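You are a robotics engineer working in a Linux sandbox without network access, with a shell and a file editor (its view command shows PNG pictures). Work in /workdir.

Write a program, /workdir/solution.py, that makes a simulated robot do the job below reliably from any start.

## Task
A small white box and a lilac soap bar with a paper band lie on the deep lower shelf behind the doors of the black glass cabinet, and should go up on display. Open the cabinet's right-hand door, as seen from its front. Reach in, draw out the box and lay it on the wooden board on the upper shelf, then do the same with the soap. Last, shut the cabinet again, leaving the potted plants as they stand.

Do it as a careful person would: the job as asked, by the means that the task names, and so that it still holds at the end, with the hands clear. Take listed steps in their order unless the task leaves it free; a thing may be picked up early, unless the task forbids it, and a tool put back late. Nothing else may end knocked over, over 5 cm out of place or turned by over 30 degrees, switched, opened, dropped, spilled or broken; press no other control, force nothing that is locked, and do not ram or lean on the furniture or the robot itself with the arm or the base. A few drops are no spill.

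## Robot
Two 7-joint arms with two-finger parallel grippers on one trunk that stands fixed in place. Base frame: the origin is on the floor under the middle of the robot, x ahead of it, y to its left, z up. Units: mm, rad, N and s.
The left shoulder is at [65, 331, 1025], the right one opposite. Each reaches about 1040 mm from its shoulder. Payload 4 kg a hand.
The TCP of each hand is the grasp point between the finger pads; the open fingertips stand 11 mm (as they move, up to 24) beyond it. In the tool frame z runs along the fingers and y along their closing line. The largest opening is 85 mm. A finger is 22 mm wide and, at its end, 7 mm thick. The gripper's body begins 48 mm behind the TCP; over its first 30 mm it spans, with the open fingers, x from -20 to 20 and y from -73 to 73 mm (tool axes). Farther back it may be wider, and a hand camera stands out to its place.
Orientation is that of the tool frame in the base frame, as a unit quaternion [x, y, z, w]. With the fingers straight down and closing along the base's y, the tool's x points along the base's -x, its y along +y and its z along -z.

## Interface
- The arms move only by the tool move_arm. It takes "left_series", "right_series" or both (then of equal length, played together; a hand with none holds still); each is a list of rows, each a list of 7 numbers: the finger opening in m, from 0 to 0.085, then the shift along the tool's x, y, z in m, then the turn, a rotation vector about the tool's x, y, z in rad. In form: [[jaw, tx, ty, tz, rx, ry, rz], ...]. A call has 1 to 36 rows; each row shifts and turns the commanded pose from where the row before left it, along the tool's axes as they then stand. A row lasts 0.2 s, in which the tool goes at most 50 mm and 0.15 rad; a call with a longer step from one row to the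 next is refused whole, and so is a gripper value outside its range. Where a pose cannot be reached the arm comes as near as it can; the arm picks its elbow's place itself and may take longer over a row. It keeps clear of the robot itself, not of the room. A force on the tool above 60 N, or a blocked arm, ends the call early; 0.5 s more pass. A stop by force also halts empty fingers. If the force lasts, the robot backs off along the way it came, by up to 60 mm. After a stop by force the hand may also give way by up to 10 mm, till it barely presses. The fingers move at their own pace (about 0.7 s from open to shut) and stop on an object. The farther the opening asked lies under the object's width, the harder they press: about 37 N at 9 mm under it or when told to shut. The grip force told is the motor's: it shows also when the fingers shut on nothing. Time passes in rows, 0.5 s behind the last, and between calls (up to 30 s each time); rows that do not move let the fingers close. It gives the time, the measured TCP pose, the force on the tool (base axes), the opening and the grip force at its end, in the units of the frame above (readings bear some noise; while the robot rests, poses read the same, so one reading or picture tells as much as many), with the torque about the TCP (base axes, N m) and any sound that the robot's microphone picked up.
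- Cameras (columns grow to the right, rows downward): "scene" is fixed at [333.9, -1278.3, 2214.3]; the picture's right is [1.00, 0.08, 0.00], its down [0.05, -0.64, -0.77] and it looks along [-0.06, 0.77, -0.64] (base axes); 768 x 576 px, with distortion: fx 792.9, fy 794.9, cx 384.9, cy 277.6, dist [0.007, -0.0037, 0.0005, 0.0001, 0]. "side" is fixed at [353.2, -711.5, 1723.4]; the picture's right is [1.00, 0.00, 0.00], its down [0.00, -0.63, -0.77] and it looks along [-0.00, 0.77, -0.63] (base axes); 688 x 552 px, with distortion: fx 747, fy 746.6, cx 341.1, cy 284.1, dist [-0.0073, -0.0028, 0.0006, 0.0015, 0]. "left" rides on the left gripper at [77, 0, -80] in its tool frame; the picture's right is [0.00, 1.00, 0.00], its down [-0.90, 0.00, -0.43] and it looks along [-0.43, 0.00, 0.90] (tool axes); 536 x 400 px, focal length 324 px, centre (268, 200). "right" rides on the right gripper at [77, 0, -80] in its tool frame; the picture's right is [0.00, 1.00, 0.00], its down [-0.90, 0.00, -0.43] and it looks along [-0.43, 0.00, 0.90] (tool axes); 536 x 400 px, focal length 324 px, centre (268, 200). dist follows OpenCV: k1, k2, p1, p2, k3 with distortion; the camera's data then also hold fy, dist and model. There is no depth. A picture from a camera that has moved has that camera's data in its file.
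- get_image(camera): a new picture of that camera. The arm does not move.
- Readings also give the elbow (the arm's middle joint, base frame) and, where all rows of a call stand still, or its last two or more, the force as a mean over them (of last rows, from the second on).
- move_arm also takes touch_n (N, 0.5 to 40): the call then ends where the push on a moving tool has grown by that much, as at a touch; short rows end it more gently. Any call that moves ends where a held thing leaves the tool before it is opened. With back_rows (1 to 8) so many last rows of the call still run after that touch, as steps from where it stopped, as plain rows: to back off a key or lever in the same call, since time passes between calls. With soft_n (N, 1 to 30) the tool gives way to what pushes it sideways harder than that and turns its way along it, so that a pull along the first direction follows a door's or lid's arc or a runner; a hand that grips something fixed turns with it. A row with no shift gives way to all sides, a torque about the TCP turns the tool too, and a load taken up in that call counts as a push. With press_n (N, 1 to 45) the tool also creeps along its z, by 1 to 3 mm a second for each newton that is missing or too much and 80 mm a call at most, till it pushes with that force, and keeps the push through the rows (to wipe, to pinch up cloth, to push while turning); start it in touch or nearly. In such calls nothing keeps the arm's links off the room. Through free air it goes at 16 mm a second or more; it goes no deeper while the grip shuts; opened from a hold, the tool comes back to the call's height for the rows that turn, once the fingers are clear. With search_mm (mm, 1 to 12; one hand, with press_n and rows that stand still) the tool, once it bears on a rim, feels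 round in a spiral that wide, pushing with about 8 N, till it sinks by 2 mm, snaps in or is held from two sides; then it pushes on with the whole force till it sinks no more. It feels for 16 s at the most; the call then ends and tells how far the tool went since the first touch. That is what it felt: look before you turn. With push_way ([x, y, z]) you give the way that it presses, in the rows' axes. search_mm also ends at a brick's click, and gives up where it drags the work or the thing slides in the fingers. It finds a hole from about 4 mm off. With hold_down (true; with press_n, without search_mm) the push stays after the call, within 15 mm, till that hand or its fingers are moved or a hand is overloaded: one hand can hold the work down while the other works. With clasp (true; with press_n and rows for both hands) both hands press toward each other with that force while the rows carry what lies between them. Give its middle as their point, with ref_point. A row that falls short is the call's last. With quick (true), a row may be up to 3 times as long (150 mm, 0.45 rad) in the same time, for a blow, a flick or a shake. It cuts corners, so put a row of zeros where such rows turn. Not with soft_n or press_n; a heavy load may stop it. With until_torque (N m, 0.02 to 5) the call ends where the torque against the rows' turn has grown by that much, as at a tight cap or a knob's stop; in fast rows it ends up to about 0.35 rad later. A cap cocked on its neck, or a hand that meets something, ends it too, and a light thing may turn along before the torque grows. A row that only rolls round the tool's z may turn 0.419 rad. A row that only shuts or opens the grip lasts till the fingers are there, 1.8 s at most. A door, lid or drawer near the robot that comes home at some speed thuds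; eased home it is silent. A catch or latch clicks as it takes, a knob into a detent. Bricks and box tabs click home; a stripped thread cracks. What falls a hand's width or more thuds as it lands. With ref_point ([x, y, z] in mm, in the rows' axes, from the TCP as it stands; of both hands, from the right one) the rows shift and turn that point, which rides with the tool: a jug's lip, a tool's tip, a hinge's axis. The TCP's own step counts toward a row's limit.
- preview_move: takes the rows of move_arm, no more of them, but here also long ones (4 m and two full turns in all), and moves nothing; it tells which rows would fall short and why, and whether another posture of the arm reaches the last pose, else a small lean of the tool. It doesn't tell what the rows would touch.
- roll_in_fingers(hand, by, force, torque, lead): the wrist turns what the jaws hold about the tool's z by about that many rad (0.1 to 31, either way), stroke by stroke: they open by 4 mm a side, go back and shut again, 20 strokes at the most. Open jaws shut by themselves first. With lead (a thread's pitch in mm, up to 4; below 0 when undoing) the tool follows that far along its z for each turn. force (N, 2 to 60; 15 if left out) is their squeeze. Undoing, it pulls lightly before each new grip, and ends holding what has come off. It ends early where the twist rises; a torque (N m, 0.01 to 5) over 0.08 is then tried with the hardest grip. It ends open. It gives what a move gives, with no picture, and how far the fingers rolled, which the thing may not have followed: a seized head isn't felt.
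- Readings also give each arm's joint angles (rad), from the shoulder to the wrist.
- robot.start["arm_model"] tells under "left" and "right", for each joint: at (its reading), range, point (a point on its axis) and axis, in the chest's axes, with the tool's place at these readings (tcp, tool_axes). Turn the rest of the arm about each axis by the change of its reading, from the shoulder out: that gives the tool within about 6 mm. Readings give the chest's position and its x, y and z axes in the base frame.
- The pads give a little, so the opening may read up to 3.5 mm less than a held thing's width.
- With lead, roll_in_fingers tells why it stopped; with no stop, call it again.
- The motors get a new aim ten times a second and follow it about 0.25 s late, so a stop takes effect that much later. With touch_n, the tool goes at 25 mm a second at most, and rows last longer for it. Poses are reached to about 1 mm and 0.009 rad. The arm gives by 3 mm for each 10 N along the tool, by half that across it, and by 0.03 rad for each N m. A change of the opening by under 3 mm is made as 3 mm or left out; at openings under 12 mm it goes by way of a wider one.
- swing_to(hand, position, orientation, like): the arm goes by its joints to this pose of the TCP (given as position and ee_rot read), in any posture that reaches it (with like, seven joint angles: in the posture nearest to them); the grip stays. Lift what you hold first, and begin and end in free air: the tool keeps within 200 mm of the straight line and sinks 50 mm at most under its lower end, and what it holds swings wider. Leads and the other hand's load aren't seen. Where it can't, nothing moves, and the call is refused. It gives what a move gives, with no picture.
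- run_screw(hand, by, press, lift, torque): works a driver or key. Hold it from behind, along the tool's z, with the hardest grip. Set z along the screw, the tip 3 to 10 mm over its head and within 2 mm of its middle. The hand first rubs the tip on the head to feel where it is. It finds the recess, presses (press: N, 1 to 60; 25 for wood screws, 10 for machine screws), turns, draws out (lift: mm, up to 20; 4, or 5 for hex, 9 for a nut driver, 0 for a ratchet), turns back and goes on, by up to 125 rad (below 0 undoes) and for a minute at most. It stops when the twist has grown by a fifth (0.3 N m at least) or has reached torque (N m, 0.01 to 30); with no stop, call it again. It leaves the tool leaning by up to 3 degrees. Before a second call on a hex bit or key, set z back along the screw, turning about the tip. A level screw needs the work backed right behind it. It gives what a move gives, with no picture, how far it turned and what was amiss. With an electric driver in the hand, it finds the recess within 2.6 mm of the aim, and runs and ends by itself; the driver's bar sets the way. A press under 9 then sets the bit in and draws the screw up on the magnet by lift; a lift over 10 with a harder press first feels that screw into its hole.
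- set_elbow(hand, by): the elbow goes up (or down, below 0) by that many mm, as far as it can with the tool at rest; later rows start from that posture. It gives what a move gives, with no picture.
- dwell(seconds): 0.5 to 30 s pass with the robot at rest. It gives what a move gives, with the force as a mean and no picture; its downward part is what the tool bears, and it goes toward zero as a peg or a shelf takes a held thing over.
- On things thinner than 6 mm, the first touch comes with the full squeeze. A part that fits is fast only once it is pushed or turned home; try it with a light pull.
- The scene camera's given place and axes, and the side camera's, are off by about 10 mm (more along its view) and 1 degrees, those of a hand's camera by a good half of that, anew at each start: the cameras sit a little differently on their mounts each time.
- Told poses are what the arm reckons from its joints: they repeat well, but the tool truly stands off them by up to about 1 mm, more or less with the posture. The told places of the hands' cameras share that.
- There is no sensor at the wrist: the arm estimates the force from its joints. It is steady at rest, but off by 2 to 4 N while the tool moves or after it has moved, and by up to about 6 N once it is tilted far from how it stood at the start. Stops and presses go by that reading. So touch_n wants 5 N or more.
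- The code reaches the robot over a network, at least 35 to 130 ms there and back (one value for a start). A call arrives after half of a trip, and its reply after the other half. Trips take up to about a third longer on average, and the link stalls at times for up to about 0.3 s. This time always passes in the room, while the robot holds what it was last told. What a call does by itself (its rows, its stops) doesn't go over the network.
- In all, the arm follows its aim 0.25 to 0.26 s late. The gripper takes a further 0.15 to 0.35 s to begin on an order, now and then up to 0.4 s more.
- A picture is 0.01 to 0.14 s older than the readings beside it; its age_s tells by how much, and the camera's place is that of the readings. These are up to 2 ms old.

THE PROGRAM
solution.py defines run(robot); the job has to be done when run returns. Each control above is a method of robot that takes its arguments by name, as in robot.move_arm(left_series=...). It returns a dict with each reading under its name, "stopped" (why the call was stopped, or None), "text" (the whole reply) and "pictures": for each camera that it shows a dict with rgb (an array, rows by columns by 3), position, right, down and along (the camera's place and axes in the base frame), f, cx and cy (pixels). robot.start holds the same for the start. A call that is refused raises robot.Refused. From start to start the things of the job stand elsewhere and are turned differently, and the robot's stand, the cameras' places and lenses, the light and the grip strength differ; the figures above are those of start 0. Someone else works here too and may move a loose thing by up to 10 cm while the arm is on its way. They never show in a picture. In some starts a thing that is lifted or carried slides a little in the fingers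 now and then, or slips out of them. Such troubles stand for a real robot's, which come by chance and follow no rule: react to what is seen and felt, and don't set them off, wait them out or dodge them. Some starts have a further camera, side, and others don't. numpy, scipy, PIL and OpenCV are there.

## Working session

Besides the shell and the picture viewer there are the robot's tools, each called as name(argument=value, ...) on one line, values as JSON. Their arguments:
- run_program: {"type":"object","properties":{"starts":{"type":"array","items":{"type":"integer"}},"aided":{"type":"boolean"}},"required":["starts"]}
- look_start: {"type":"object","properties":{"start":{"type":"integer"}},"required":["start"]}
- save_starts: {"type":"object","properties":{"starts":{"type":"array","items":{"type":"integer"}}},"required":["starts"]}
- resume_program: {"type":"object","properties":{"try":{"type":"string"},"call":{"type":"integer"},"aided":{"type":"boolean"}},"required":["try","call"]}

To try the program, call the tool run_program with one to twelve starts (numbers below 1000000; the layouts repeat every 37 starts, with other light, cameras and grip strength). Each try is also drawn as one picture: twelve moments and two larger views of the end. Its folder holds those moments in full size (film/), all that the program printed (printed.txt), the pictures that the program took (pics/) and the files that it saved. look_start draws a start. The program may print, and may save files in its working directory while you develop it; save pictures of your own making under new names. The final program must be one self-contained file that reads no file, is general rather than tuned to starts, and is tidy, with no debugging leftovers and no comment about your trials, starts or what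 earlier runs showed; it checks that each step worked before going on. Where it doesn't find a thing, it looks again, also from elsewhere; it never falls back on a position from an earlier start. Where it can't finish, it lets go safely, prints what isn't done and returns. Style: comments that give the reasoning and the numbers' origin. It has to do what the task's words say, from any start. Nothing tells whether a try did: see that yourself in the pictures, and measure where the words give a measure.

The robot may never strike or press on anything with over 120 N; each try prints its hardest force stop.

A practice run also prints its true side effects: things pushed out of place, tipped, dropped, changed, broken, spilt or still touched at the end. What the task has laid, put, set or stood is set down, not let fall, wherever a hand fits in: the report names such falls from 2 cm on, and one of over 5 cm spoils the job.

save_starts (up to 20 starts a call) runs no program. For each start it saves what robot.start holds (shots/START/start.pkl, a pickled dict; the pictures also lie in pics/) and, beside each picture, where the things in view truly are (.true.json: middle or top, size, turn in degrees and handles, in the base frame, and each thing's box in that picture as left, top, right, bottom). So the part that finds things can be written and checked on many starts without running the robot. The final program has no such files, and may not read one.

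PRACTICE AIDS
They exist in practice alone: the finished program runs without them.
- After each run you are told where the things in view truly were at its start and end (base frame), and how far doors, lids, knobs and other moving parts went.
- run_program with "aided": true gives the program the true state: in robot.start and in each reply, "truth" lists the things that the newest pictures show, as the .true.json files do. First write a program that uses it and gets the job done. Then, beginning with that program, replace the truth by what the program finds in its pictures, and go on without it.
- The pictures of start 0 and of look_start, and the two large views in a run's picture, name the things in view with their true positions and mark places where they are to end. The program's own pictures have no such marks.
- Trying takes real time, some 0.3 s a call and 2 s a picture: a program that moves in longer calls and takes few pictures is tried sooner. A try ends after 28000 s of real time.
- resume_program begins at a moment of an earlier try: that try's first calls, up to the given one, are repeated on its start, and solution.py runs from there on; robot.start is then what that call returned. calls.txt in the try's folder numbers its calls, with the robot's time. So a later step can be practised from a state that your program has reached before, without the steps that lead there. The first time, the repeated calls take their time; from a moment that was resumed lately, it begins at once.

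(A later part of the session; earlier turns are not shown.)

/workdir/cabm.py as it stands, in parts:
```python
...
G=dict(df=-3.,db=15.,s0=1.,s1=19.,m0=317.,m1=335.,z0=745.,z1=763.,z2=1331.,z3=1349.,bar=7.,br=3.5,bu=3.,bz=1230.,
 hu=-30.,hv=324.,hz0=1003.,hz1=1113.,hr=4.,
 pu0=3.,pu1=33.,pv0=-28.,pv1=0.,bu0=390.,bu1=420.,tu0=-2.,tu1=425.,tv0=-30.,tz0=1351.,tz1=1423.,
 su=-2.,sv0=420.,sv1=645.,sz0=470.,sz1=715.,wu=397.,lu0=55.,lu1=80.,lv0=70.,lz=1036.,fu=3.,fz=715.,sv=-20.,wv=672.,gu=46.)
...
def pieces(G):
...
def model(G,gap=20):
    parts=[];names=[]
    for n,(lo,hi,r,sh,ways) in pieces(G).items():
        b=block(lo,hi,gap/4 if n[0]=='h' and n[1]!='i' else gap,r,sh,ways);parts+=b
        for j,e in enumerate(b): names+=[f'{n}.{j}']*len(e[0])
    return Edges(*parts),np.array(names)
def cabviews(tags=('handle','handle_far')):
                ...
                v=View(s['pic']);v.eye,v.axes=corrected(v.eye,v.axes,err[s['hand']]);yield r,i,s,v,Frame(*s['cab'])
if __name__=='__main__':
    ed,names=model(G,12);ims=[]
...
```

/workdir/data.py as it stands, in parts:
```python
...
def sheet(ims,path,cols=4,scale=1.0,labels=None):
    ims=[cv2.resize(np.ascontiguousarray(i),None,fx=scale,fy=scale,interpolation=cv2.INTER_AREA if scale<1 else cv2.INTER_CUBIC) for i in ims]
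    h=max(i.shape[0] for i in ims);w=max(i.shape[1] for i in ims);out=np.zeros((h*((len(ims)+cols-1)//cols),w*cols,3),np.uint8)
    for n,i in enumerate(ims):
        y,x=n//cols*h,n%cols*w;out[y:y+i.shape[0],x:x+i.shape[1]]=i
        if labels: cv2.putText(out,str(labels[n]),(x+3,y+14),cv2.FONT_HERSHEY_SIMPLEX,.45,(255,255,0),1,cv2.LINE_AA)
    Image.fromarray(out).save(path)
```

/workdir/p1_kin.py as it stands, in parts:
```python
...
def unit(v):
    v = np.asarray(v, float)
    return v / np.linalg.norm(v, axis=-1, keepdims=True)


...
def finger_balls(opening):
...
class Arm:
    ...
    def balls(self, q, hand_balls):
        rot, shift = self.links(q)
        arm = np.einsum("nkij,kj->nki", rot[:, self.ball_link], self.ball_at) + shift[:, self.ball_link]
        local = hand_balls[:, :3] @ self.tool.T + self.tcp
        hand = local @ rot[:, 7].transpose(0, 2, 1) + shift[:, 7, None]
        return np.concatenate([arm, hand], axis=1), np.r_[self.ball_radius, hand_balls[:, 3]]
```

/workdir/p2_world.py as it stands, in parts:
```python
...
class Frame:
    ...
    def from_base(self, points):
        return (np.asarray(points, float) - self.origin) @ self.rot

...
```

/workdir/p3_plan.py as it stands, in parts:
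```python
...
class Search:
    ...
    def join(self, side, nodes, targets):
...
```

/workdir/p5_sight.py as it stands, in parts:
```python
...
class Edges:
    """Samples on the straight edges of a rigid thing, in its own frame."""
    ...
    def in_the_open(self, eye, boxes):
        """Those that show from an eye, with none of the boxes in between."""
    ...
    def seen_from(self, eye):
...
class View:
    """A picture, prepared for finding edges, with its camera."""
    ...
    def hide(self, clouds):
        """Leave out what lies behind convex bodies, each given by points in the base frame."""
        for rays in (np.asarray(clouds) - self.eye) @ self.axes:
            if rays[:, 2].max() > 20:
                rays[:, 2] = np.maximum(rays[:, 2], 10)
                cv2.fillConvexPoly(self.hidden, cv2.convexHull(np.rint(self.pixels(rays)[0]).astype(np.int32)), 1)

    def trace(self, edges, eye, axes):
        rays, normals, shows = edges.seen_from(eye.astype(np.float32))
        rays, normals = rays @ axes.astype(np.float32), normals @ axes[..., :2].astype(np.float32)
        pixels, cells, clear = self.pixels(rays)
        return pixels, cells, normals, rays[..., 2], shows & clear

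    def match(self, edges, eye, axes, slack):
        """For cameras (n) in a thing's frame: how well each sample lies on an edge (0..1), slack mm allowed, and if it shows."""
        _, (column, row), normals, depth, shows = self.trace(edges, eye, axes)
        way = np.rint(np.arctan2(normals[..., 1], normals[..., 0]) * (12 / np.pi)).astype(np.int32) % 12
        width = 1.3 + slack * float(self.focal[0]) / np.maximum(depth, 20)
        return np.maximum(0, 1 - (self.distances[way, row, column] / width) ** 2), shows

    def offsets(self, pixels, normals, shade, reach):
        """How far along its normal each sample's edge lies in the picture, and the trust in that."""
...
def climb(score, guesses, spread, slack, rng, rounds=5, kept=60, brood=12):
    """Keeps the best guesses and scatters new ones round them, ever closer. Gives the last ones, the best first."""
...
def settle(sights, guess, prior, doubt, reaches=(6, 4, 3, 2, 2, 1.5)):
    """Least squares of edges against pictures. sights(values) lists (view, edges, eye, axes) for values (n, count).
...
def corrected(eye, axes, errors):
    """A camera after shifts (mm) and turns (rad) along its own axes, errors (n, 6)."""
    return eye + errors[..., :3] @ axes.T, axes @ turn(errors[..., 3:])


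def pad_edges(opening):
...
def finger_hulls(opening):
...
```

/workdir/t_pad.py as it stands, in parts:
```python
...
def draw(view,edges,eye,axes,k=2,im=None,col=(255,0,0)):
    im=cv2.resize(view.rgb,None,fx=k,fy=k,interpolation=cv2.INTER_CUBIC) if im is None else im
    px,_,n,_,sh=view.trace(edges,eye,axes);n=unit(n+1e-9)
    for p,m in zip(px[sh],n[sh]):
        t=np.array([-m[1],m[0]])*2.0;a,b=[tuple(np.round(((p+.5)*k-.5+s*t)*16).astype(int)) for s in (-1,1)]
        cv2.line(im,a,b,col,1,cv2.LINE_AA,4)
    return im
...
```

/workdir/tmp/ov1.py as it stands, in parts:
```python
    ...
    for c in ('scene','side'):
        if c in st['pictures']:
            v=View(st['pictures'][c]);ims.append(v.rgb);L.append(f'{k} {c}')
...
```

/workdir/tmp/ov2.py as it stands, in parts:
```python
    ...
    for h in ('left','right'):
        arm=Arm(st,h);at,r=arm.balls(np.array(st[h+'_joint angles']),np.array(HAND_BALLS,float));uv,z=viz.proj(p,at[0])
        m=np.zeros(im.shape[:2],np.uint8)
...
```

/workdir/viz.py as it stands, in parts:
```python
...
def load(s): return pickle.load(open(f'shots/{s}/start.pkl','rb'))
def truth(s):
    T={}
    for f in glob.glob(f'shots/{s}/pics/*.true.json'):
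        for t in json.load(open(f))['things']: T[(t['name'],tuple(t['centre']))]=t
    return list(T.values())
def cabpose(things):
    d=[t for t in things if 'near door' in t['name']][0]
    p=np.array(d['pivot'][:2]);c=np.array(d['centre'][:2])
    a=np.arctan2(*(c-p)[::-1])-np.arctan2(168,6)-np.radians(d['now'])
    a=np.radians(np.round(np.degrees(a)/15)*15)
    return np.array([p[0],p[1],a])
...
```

View /workdir/tmp/m.png

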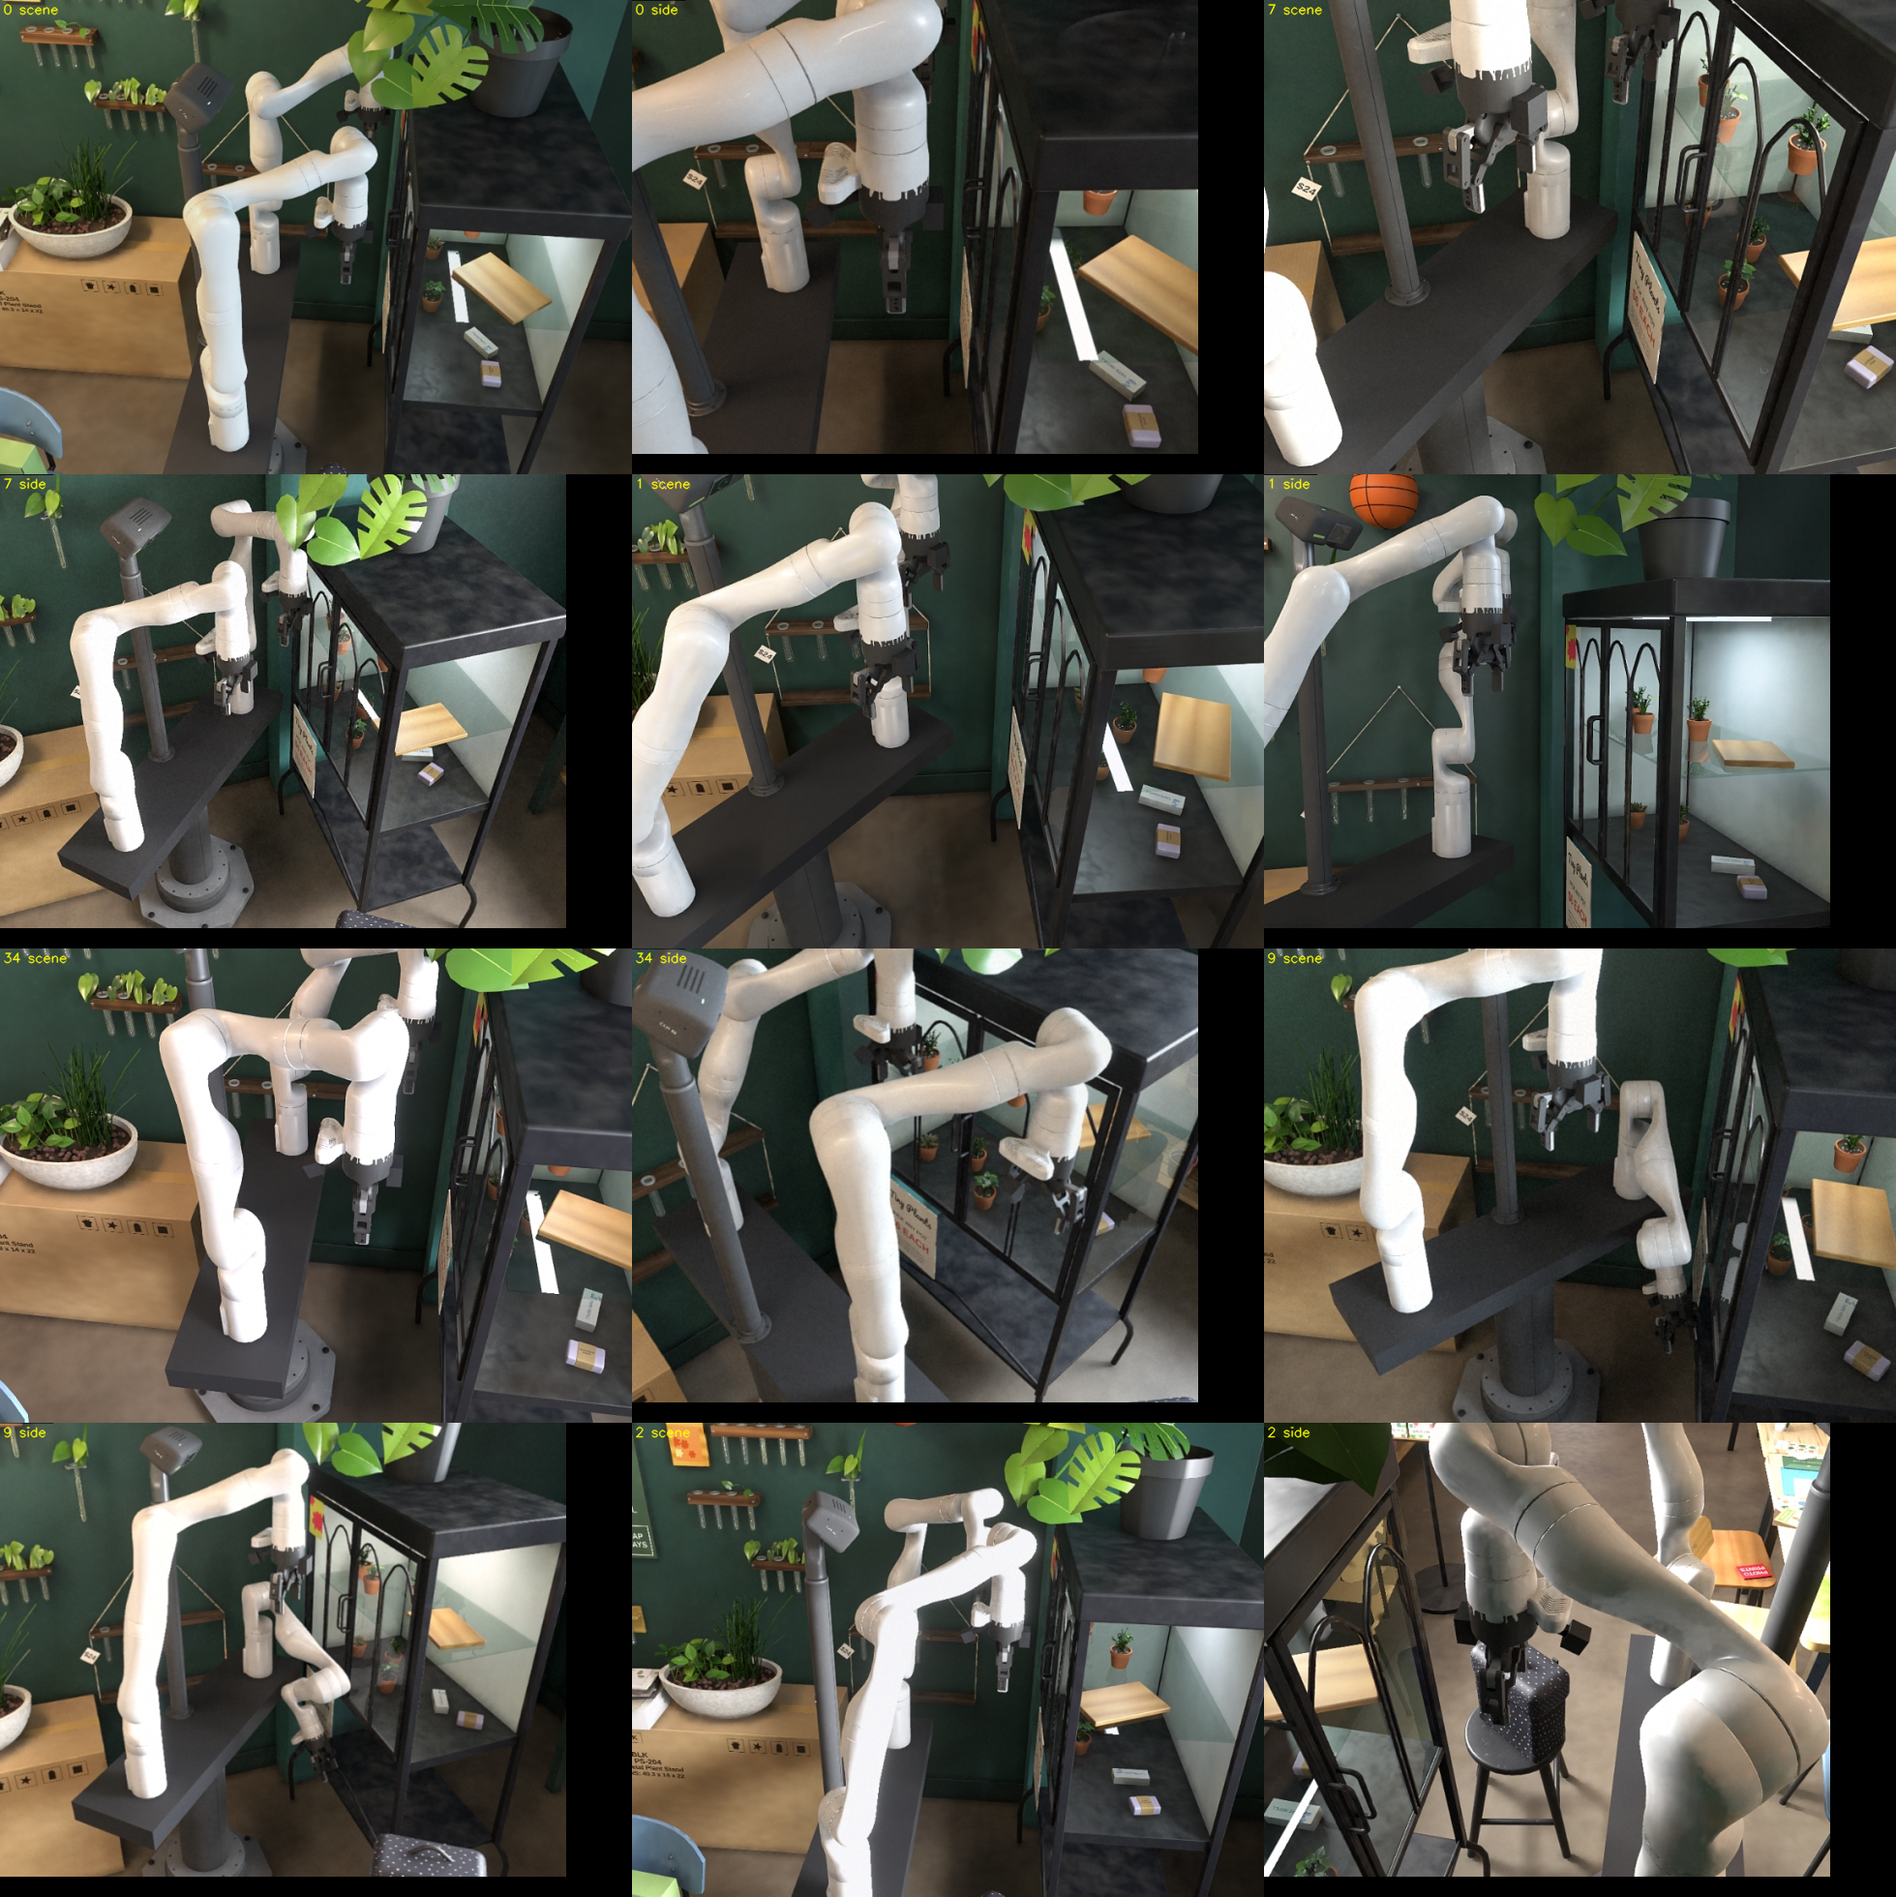

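```bash
cd /workdir; export OMP_NUM_THREADS=1; cat > tmp/fitcab.py <<'E'
import sys;sys.path.insert(0,'/workdir')
from cabm import *
import pickle,os
def arm_clouds(st,q,skip=None):
    out=[]
    for h in ('left','right'):
        a=Arm(st,h);at,r=a.balls(q[h],np.array(HAND_BALLS+finger_balls(85.),float));at=at[0]
        if h==skip: continue
        out.append(at[:,None]+BALL*(r[:,None,None]+12))
    return np.concatenate(out)
def allviews():
    rng=np.random.default_rng(0)
    for k in range(37):
        st=viz.load(k);cab=Frame(*viz.cabpose(viz.truth(k)));q={h:np.array(st[h+'_joint angles']) for h in ('left','right')}
        for c in ('scene','side'):
            v=View(st['pictures'][c]);v.hide(arm_clouds(st,q));yield f'{k}{c}',v,cab,np.array([10,10,18,.017,.017,.017])
    for r,i,s,v,cab in cabviews():
        if s['door']!=0: continue
        p,R=s['pose'];v.hide(finger_hulls(s['width'])@R.T+p)
        yield f'{r[9:]}{s["tag"]}',v,cab,np.array([1,1,1,.004,.004,.004])
def blockers(G):
    P=pieces(G);B=[(lo,hi) for n,(lo,hi,r,*_) in P.items() if r==0]
    B+=[((G['wu'],-28,743),(420,700,1351)),((33,G['wv'],743),(420,700,1351))]
    return np.array(B,float)
if __name__=='__main__':
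    if os.path.exists('tmp/G.pkl'): G.update(pickle.load(open('tmp/G.pkl','rb')))
    V=[]
    for n,v,cab,doubt in allviews():
        del v.distances,v.tone;V.append([n,v,cab,doubt,np.zeros(6)])
    names=list(G)
    for it in range(5):
        ed,lab=model(G,14);ed.idx=np.arange(len(lab))
        mods=[]
        for n in names:
            for d in (.1,-.1):
                G[n]+=d;m,_=model(G,14);G[n]-=d
                if len(m.point)==len(ed.point): break
            mods.append((m,d))
        A=np.zeros((len(names),)*2);b=np.zeros(len(names));stat={}
        B=blockers(G)
        for rec in V:
            n,v,cab,doubt,e=rec;eye,axes=cab.from_base(v.eye),cab.rot.T@v.axes
            rays,_,shows=ed.seen_from(eye)
            cr=(B-eye)/(rays[:,None,None]+1e-6);en,le=cr.min(2).max(2),cr.max(2).min(2)
            shows&=((np.minimum(le,1)-np.maximum(en,0))*np.linalg.norm(rays,axis=1,keepdims=True)).max(1)<2
            sub=lambda m:Edges([getattr(m,a)[shows] for a in ('point','along','faces','radius','shade','inner')])
            E=sub(ed)
            sights=lambda x:[(v,E)+corrected(eye,axes,x)]
            if it==0 and doubt[0]>5:
                rng=np.random.default_rng(0);vv=View(viz.load(int(n[:-5] if n.endswith('scene') else n[:-4]))['pictures']['scene' if n.endswith('scene') else 'side']);vv.hidden=v.hidden
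                def score(x,slack):
                    f,s=vv.match(E,*corrected(eye,axes,x),slack);return ((f-.3)*s).sum(1)-2*((x/doubt)**2).sum(1)
                e=climb(score,rng.normal(size=(1000,6))*doubt,doubt*.3,12,rng,5,30,8)[0]
            e,sd,tally=settle(sights,e,np.zeros(6),doubt,(4,3,2));rec[4]=e
            px,_,nn,_,sh=v.trace(E,*corrected(eye,axes,e+np.vstack([np.zeros(6),np.diag(doubt)*.02])));sh=sh[0]
            if sh.sum()<5: continue
            nn=unit(nn[0,sh]);px=px[:,sh];hand=doubt[0]<5
            off,tr=v.offsets(px[0],nn,E.shade[sh],(7,5,4,3,3)[it] if hand else (4,4,3,2,2)[it])
            Jc=((px[1:]-px[0])*nn).sum(2)/.02
            Jp=np.array([((v.trace(sub(m),*corrected(eye,axes,e))[0][sh]-px[0])*nn).sum(1)/d for m,d in mods]);Jp[np.abs(Jp)>20]=0
            Hcc=np.eye(6)+(Jc*tr)@Jc.T;Hpc=(Jp*tr)@Jc.T;gc=Jc@(tr*off)-e/doubt
            A+=(Jp*tr)@Jp.T-Hpc@np.linalg.solve(Hcc,Hpc.T);b+=Jp@(tr*off)-Hpc@np.linalg.solve(Hcc,gc)
            for l,o,t in zip(lab[shows][sh],off,tr): stat.setdefault(l,[]).append((hand,o,t))
        d=np.linalg.solve(A+np.eye(len(b))*2,b)
        for n,x in zip(names,d): G[n]+=float(x)
        print(np.abs(d).max().round(1),flush=True)
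    sd=np.sqrt(np.diag(np.linalg.inv(A+np.eye(len(b))*.01)))
    print(' '.join(f'{n}={G[n]:.1f}({s:.1f})' for n,s in zip(names,sd)))
    pickle.dump(G,open('tmp/G.pkl','wb'));pickle.dump({r[0]:r[4] for r in V},open('tmp/camerr.pkl','wb'))
    E=np.array([r[4] for r in V if r[3][0]>5]);print(E.mean(0).round(3),E.std(0).round(3))
    for l,S in sorted(stat.items()):
        S=np.array(S);out=f'{l:10s}'
        for h in (0,1):
            s=S[S[:,0]==h];f=s[:,2]>.1
            out+=f' | {len(s):4d} {f.mean():.2f} {np.median(s[f,1]):5.1f} {np.std(s[f,1]):.1f}' if f.sum()>10 else ' |'+' '*20
        if len(S)>100: print(out)
E
time python tmp/fitcab.py
```

```text
4.3
3.6
1.8
2.6
2.7
df=-2.8(0.2) db=9.3(0.2) s0=4.3(0.1) s1=16.9(0.1) m0=319.1(0.1) m1=339.2(0.1) z0=749.5(0.2) z1=769.9(0.4) z2=1327.9(0.2) z3=1344.4(0.2) bar=7.7(0.0) br=3.4(0.0) bu=0.4(0.2) bz=1229.1(6.4) hu=-31.8(0.2) hv=323.7(0.0) hz0=1002.5(0.2) hz1=1111.5(0.2) hr=3.7(0.0) pu0=4.0(0.2) pu1=28.3(0.2) pv0=-21.5(0.1) pv1=-1.5(0.1) bu0=400.8(0.4) bu1=421.9(0.4) tu0=-7.6(0.2) tu1=425.2(0.5) tv0=-29.8(0.2) tz0=1352.7(0.2) tz1=1417.7(0.3) su=0.2(0.2) sv0=417.1(0.2) sv1=651.8(0.3) sz0=466.3(0.8) sz1=711.1(0.4) wu=404.0(0.3) lu0=53.6(0.3) lu1=77.4(0.3) lv0=70.0(10.0) lz=1036.1(0.2) fu=1.1(0.3) fz=717.7(0.3) sv=-16.0(0.3) wv=676.2(0.2) gu=46.0(10.0)
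[ 2.300e-02 -1.504e+00  9.590e+00 -3.000e-03 -1.000e-03  1.000e-03] [9.7550e+00 1.1461e+01 1.8539e+01 1.2000e-02 9.0000e-03 1.0000e-02]
back.1     | 2055 0.79  -0.0 0.4 |                    
back.2     | 1051 0.65   0.1 0.5 |                    
barA'.1    | 1610 0.61  -0.1 0.7 |  491 0.98   0.1 0.6
barA'.2    | 1565 0.67   0.3 1.0 |  483 0.96   0.6 1.1
barA.0     |  151 0.98   0.1 0.4 |   42 0.98  -0.3 1.3
barA.1     | 2038 0.56   0.0 1.0 |                    
barA.2     | 1939 0.81  -0.2 0.8 |                    
barA.3     |  151 0.90  -0.4 0.5 |   59 1.00  -0.9 0.3
barB'.1    | 1647 0.43   0.3 1.0 |  486 0.39   1.0 0.9
barB'.2    | 1533 0.83  -0.1 0.7 |  475 0.95  -0.1 0.5
barB.0     |  151 0.92  -0.2 0.4 |   43 0.95  -0.7 0.9
barB.1     | 2053 0.80  -0.1 0.7 |   42 1.00   0.7 0.4
barB.2     | 1949 0.70  -0.2 0.9 |   35 1.00   0.4 0.3
barB.3     |  152 0.91  -0.1 0.5 |   58 0.98   0.4 0.6
h0'.0      |  389 0.65  -0.1 0.9 |  144 0.33  -0.2 0.7
h0'.3      |  387 0.45  -0.4 0.9 |  144 0.42  -0.4 1.0
h0.0       |  394 0.76  -0.1 0.8 |  144 0.94   0.4 0.6
h0.3       |  389 0.74  -0.1 0.9 |  142 0.95   0.3 1.1
h1'.0      |  365 0.78   0.1 0.8 |   36 0.78  -0.0 0.9
h1'.3      |  355 0.59  -0.6 0.6 |   33 0.58  -0.2 0.9
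h1.0       |  381 0.78  -0.1 0.7 |   41 0.98   0.1 0.4
h1.3       |  376 0.77  -0.0 0.8 |   31 0.52   0.3 0.9
handle'.0  |  156 0.97   0.1 0.6 |                    
handle'.1  | 1403 0.86  -0.1 0.7 |  387 0.99  -0.4 0.6
handle'.2  | 1447 0.86  -0.1 1.0 |  606 0.95  -0.4 0.6
handle'.3  |  130 0.88  -0.0 0.8 |                    
handle.0   |  156 0.97  -0.7 0.5 |                    
handle.1   | 1452 0.78   0.1 0.9 |  624 0.98   0.4 0.4
handle.2   | 1510 0.86  -0.3 0.8 |  624 1.00   0.4 0.4
handle.3   |  156 0.92  -0.0 0.6 |                    
hinge'.1   | 1581 0.72  -0.1 0.7 |  542 1.00   0.1 0.5
hinge'.2   | 1443 0.26  -0.5 1.1 |  507 0.17  -2.2 1.0
hinge.0    |  206 0.18  -1.1 0.8 |                    
hinge.1    | 2494 0.69  -0.6 0.8 |                    
hinge.2    |  436 0.93  -0.8 0.6 |                    
led.0      | 1742 0.22  -0.0 0.9 |  367 0.04   0.1 0.8
led.3      | 1822 0.12   0.1 1.2 |  333 0.29   0.4 1.2
post'.1    | 2108 0.60  -0.5 0.6 | 1163 0.91  -0.8 0.7
post'.2    | 1693 0.66  -0.3 0.8 |  627 0.89  -0.7 0.6
post.0     |  310 0.77  -0.3 0.7 |                    
post.1     | 3594 0.44  -0.4 1.0 |                    
post.2     | 3678 0.65  -0.1 0.7 |                    
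post.3     |  194 0.85  -0.1 0.5 |                    
rail0'.0   | 1203 0.59  -0.0 0.8 |  441 0.75  -0.7 1.1
rail0'.3   |  926 0.28   0.1 0.9 |  448 0.23   0.6 0.8
rail0.0    | 1296 0.44   0.0 0.9 |   28 0.79  -1.0 0.5
rail0.3    | 1185 0.33   0.1 0.9 |                    
rail1'.0   |  817 0.87  -0.1 0.7 |                    
rail1'.3   |  113 0.77   0.2 0.5 |                    
rail1.0    | 1296 0.82  -0.0 0.6 |                    
rail1.3    |  234 0.88  -0.1 0.6 |                    
shelf.0    | 1124 0.78   0.0 0.6 |                    
shelf.4    | 2413 0.60  -0.1 1.0 |  518 0.71   1.3 1.3
sign.0     |  810 0.41   0.2 1.0 |  150 0.39  -0.9 1.3
sign.3     |  769 0.79   0.0 0.7 |  335 0.93  -0.2 0.6
sign.5     |  903 0.89  -0.0 0.5 |  349 0.93   0.2 0.2
sign.6     |  888 0.94   0.5 0.8 |  129 0.99   0.2 0.4
stile'.1   | 2551 0.75  -0.5 0.8 |  602 0.55  -0.0 0.5
stile.1    | 2584 0.58   0.5 0.8 |  589 0.53  -0.1 0.8
stile.2    | 2398 0.83  -0.5 0.7 |  435 0.89   0.2 0.6
top.0      | 1069 0.75  -0.0 0.4 |                    
top.3      |  760 0.17  -1.0 0.8 |                    
top.4      | 2506 0.62   0.0 0.8 |                    
top.6      |  334 0.42   0.2 0.7 |                    
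top.7      | 1083 0.46  -0.1 0.5 |                    
wall.0     | 2285 0.69  -0.1 0.5 |  625 0.93   0.1 0.3
wall2.0    | 1224 0.55   0.0 0.6 |  491 0.67  -0.1 0.7
real	1m24.833s
user	1m23.097s
sys	0m1.723s
```

```bash
cd /workdir; export OMP_NUM_THREADS=1; cat > tmp/ov2.py <<'E'
import sys;sys.path.insert(0,'/workdir');sys.path.insert(0,'/workdir/tmp')
from fitcab import *
G.update(pickle.load(open('tmp/G.pkl','rb')));err=pickle.load(open('tmp/camerr.pkl','rb'))
ed,lab=model(G,14);ims=[];B=blockers(G)
for n,v,cab,doubt in allviews():
    if n in sys.argv[1:]:
        eye,axes=corrected(cab.from_base(v.eye),cab.rot.T@v.axes,err[n]);v.rgb=(255*(v.rgb/255)**.55).astype(np.uint8)
        im=draw(v,ed.in_the_open(eye,B),eye,axes,2);ims.append(im[:,-900:] if doubt[0]>5 else im[:,:900])
data.sheet(ims,'tmp/m.png',2,1)
E
python tmp/ov2.py 7scene 7side 1handle_far 13handle_far
```

```text
(no output)
```

View /workdir/tmp/m.png

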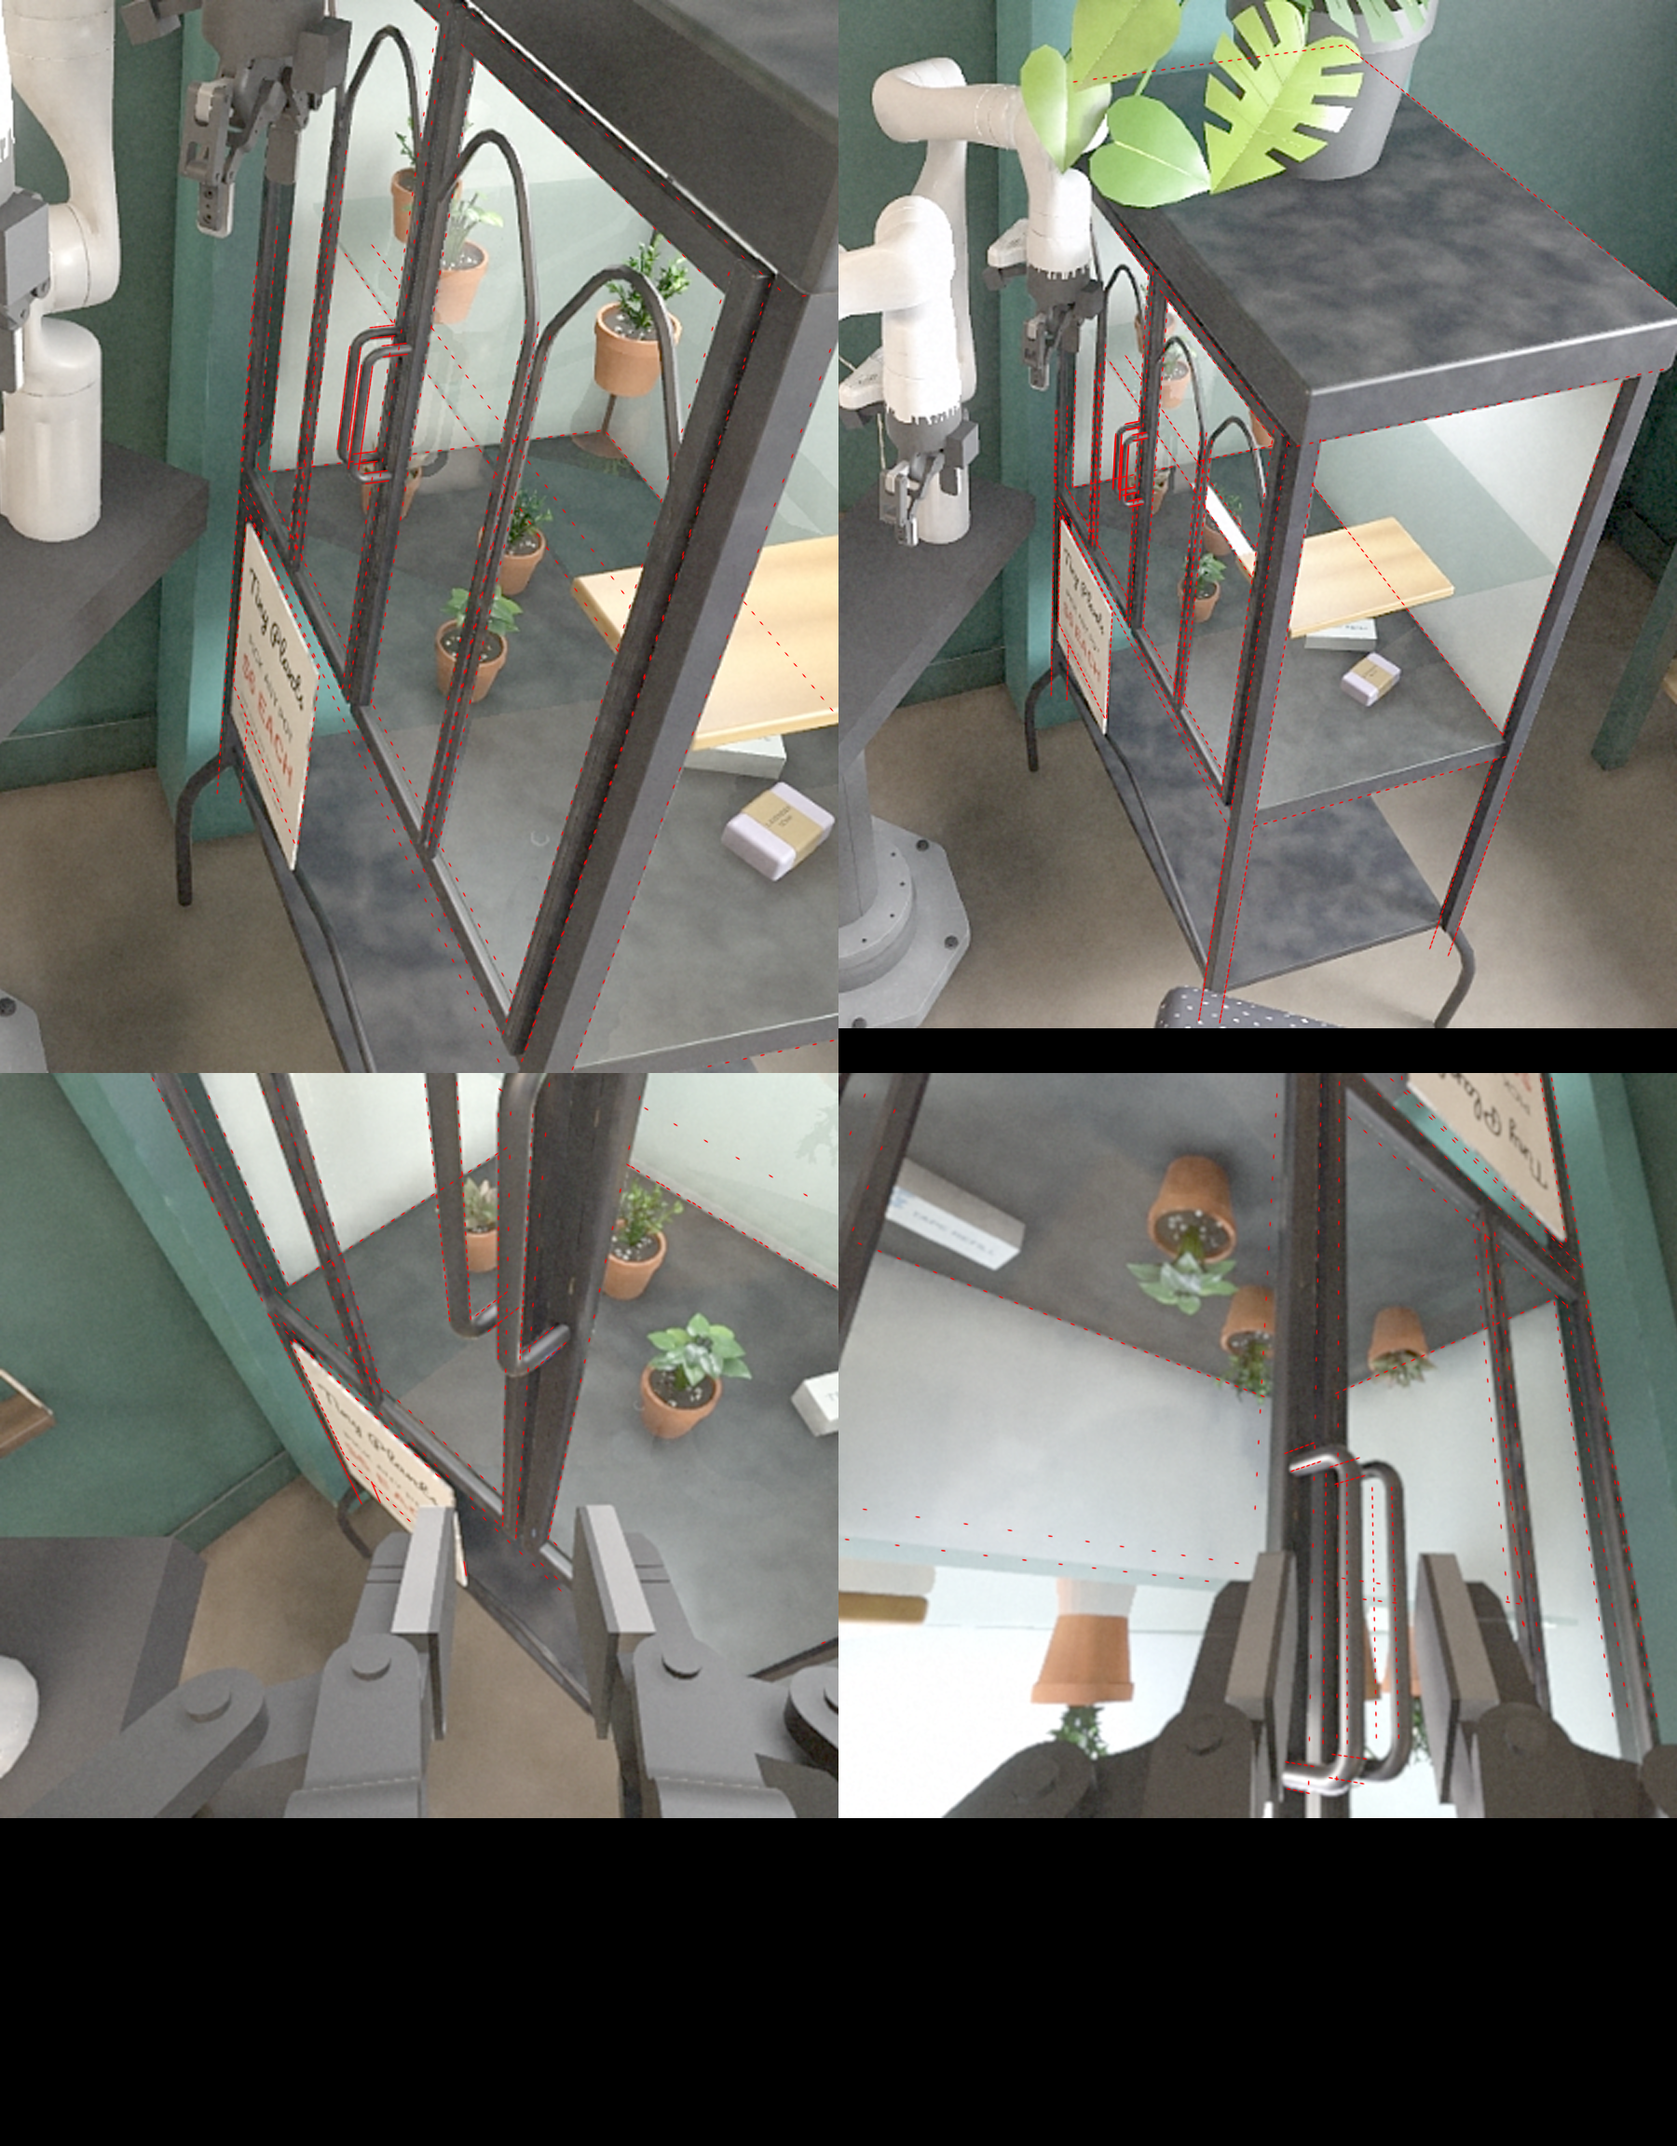

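```bash
cd /workdir; export OMP_NUM_THREADS=1; cat > tmp/ov3.py <<'E'
import sys;sys.path.insert(0,'/workdir');sys.path.insert(0,'/workdir/tmp')
from fitcab import *
G.update(pickle.load(open('tmp/G.pkl','rb')))
ed,lab=model(G,8);ims=[];B=blockers(G);L=[]
for r,i,s,v,cab in cabviews():
    if r[9:] in sys.argv[1:] and s['door']==0 and r[:3]=='021':
        eye,axes=cab.from_base(v.eye),cab.rot.T@v.axes;v.rgb=(255*(v.rgb/255)**.55).astype(np.uint8)
        im=draw(v,ed.in_the_open(eye,B),eye,axes,2);p,R=s['pose']
        im=draw(v,pad_edges(s['width']),(v.eye-p)@R,R.T@v.axes,2,im,(0,255,0));ims.append(im[:,250:850]);L.append(r+s['tag'])
        print(r,s['cab'],[ (t['name'],t.get('now'),t.get('pivot'),t['centre']) for t in s['truth'] if 'near door' in t['name']])
data.sheet(ims,'tmp/m.png',4,.8,L)
E
python tmp/ov3.py 13 5 0 8
```

```text
021_start0 (np.float64(473.0), np.float64(-166.0), np.float64(0.0)) [('glass plant cabinet near door', 0.0, [473.0, -166.0, 743.0], [479.0, 2.0, 1047.0])]
021_start0 (np.float64(473.0), np.float64(-166.0), np.float64(0.0)) [('glass plant cabinet near door', 0.0, [473.0, -166.0, 743.0], [479.0, 2.0, 1047.0])]
021_start13 (np.float64(523.0), np.float64(-216.0), np.float64(0.0)) [('glass plant cabinet near door', 0.0, [523.0, -216.0, 743.0], [529.0, -48.0, 1047.0])]
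021_start13 (np.float64(523.0), np.float64(-216.0), np.float64(0.0)) [('glass plant cabinet near door', 0.0, [523.0, -216.0, 743.0], [529.0, -48.0, 1047.0])]
021_start5 (np.float64(523.0), np.float64(-216.0), np.float64(0.0)) [('glass plant cabinet near door', 0.0, [523.0, -216.0, 743.0], [529.0, -48.0, 1047.0])]
021_start5 (np.float64(523.0), np.float64(-216.0), np.float64(0.0)) [('glass plant cabinet near door', 0.0, [523.0, -216.0, 743.0], [529.0, -48.0, 1047.0])]
021_start8 (np.float64(523.0), np.float64(-16.0), np.float64(0.0)) [('glass plant cabinet near door', 0.0, [523.0, -16.0, 743.0], [529.0, 152.0, 1047.0])]
021_start8 (np.float64(523.0), np.float64(-16.0), np.float64(0.0)) [('glass plant cabinet near door', 0.0, [523.0, -16.0, 743.0], [529.0, 152.0, 1047.0])]
```

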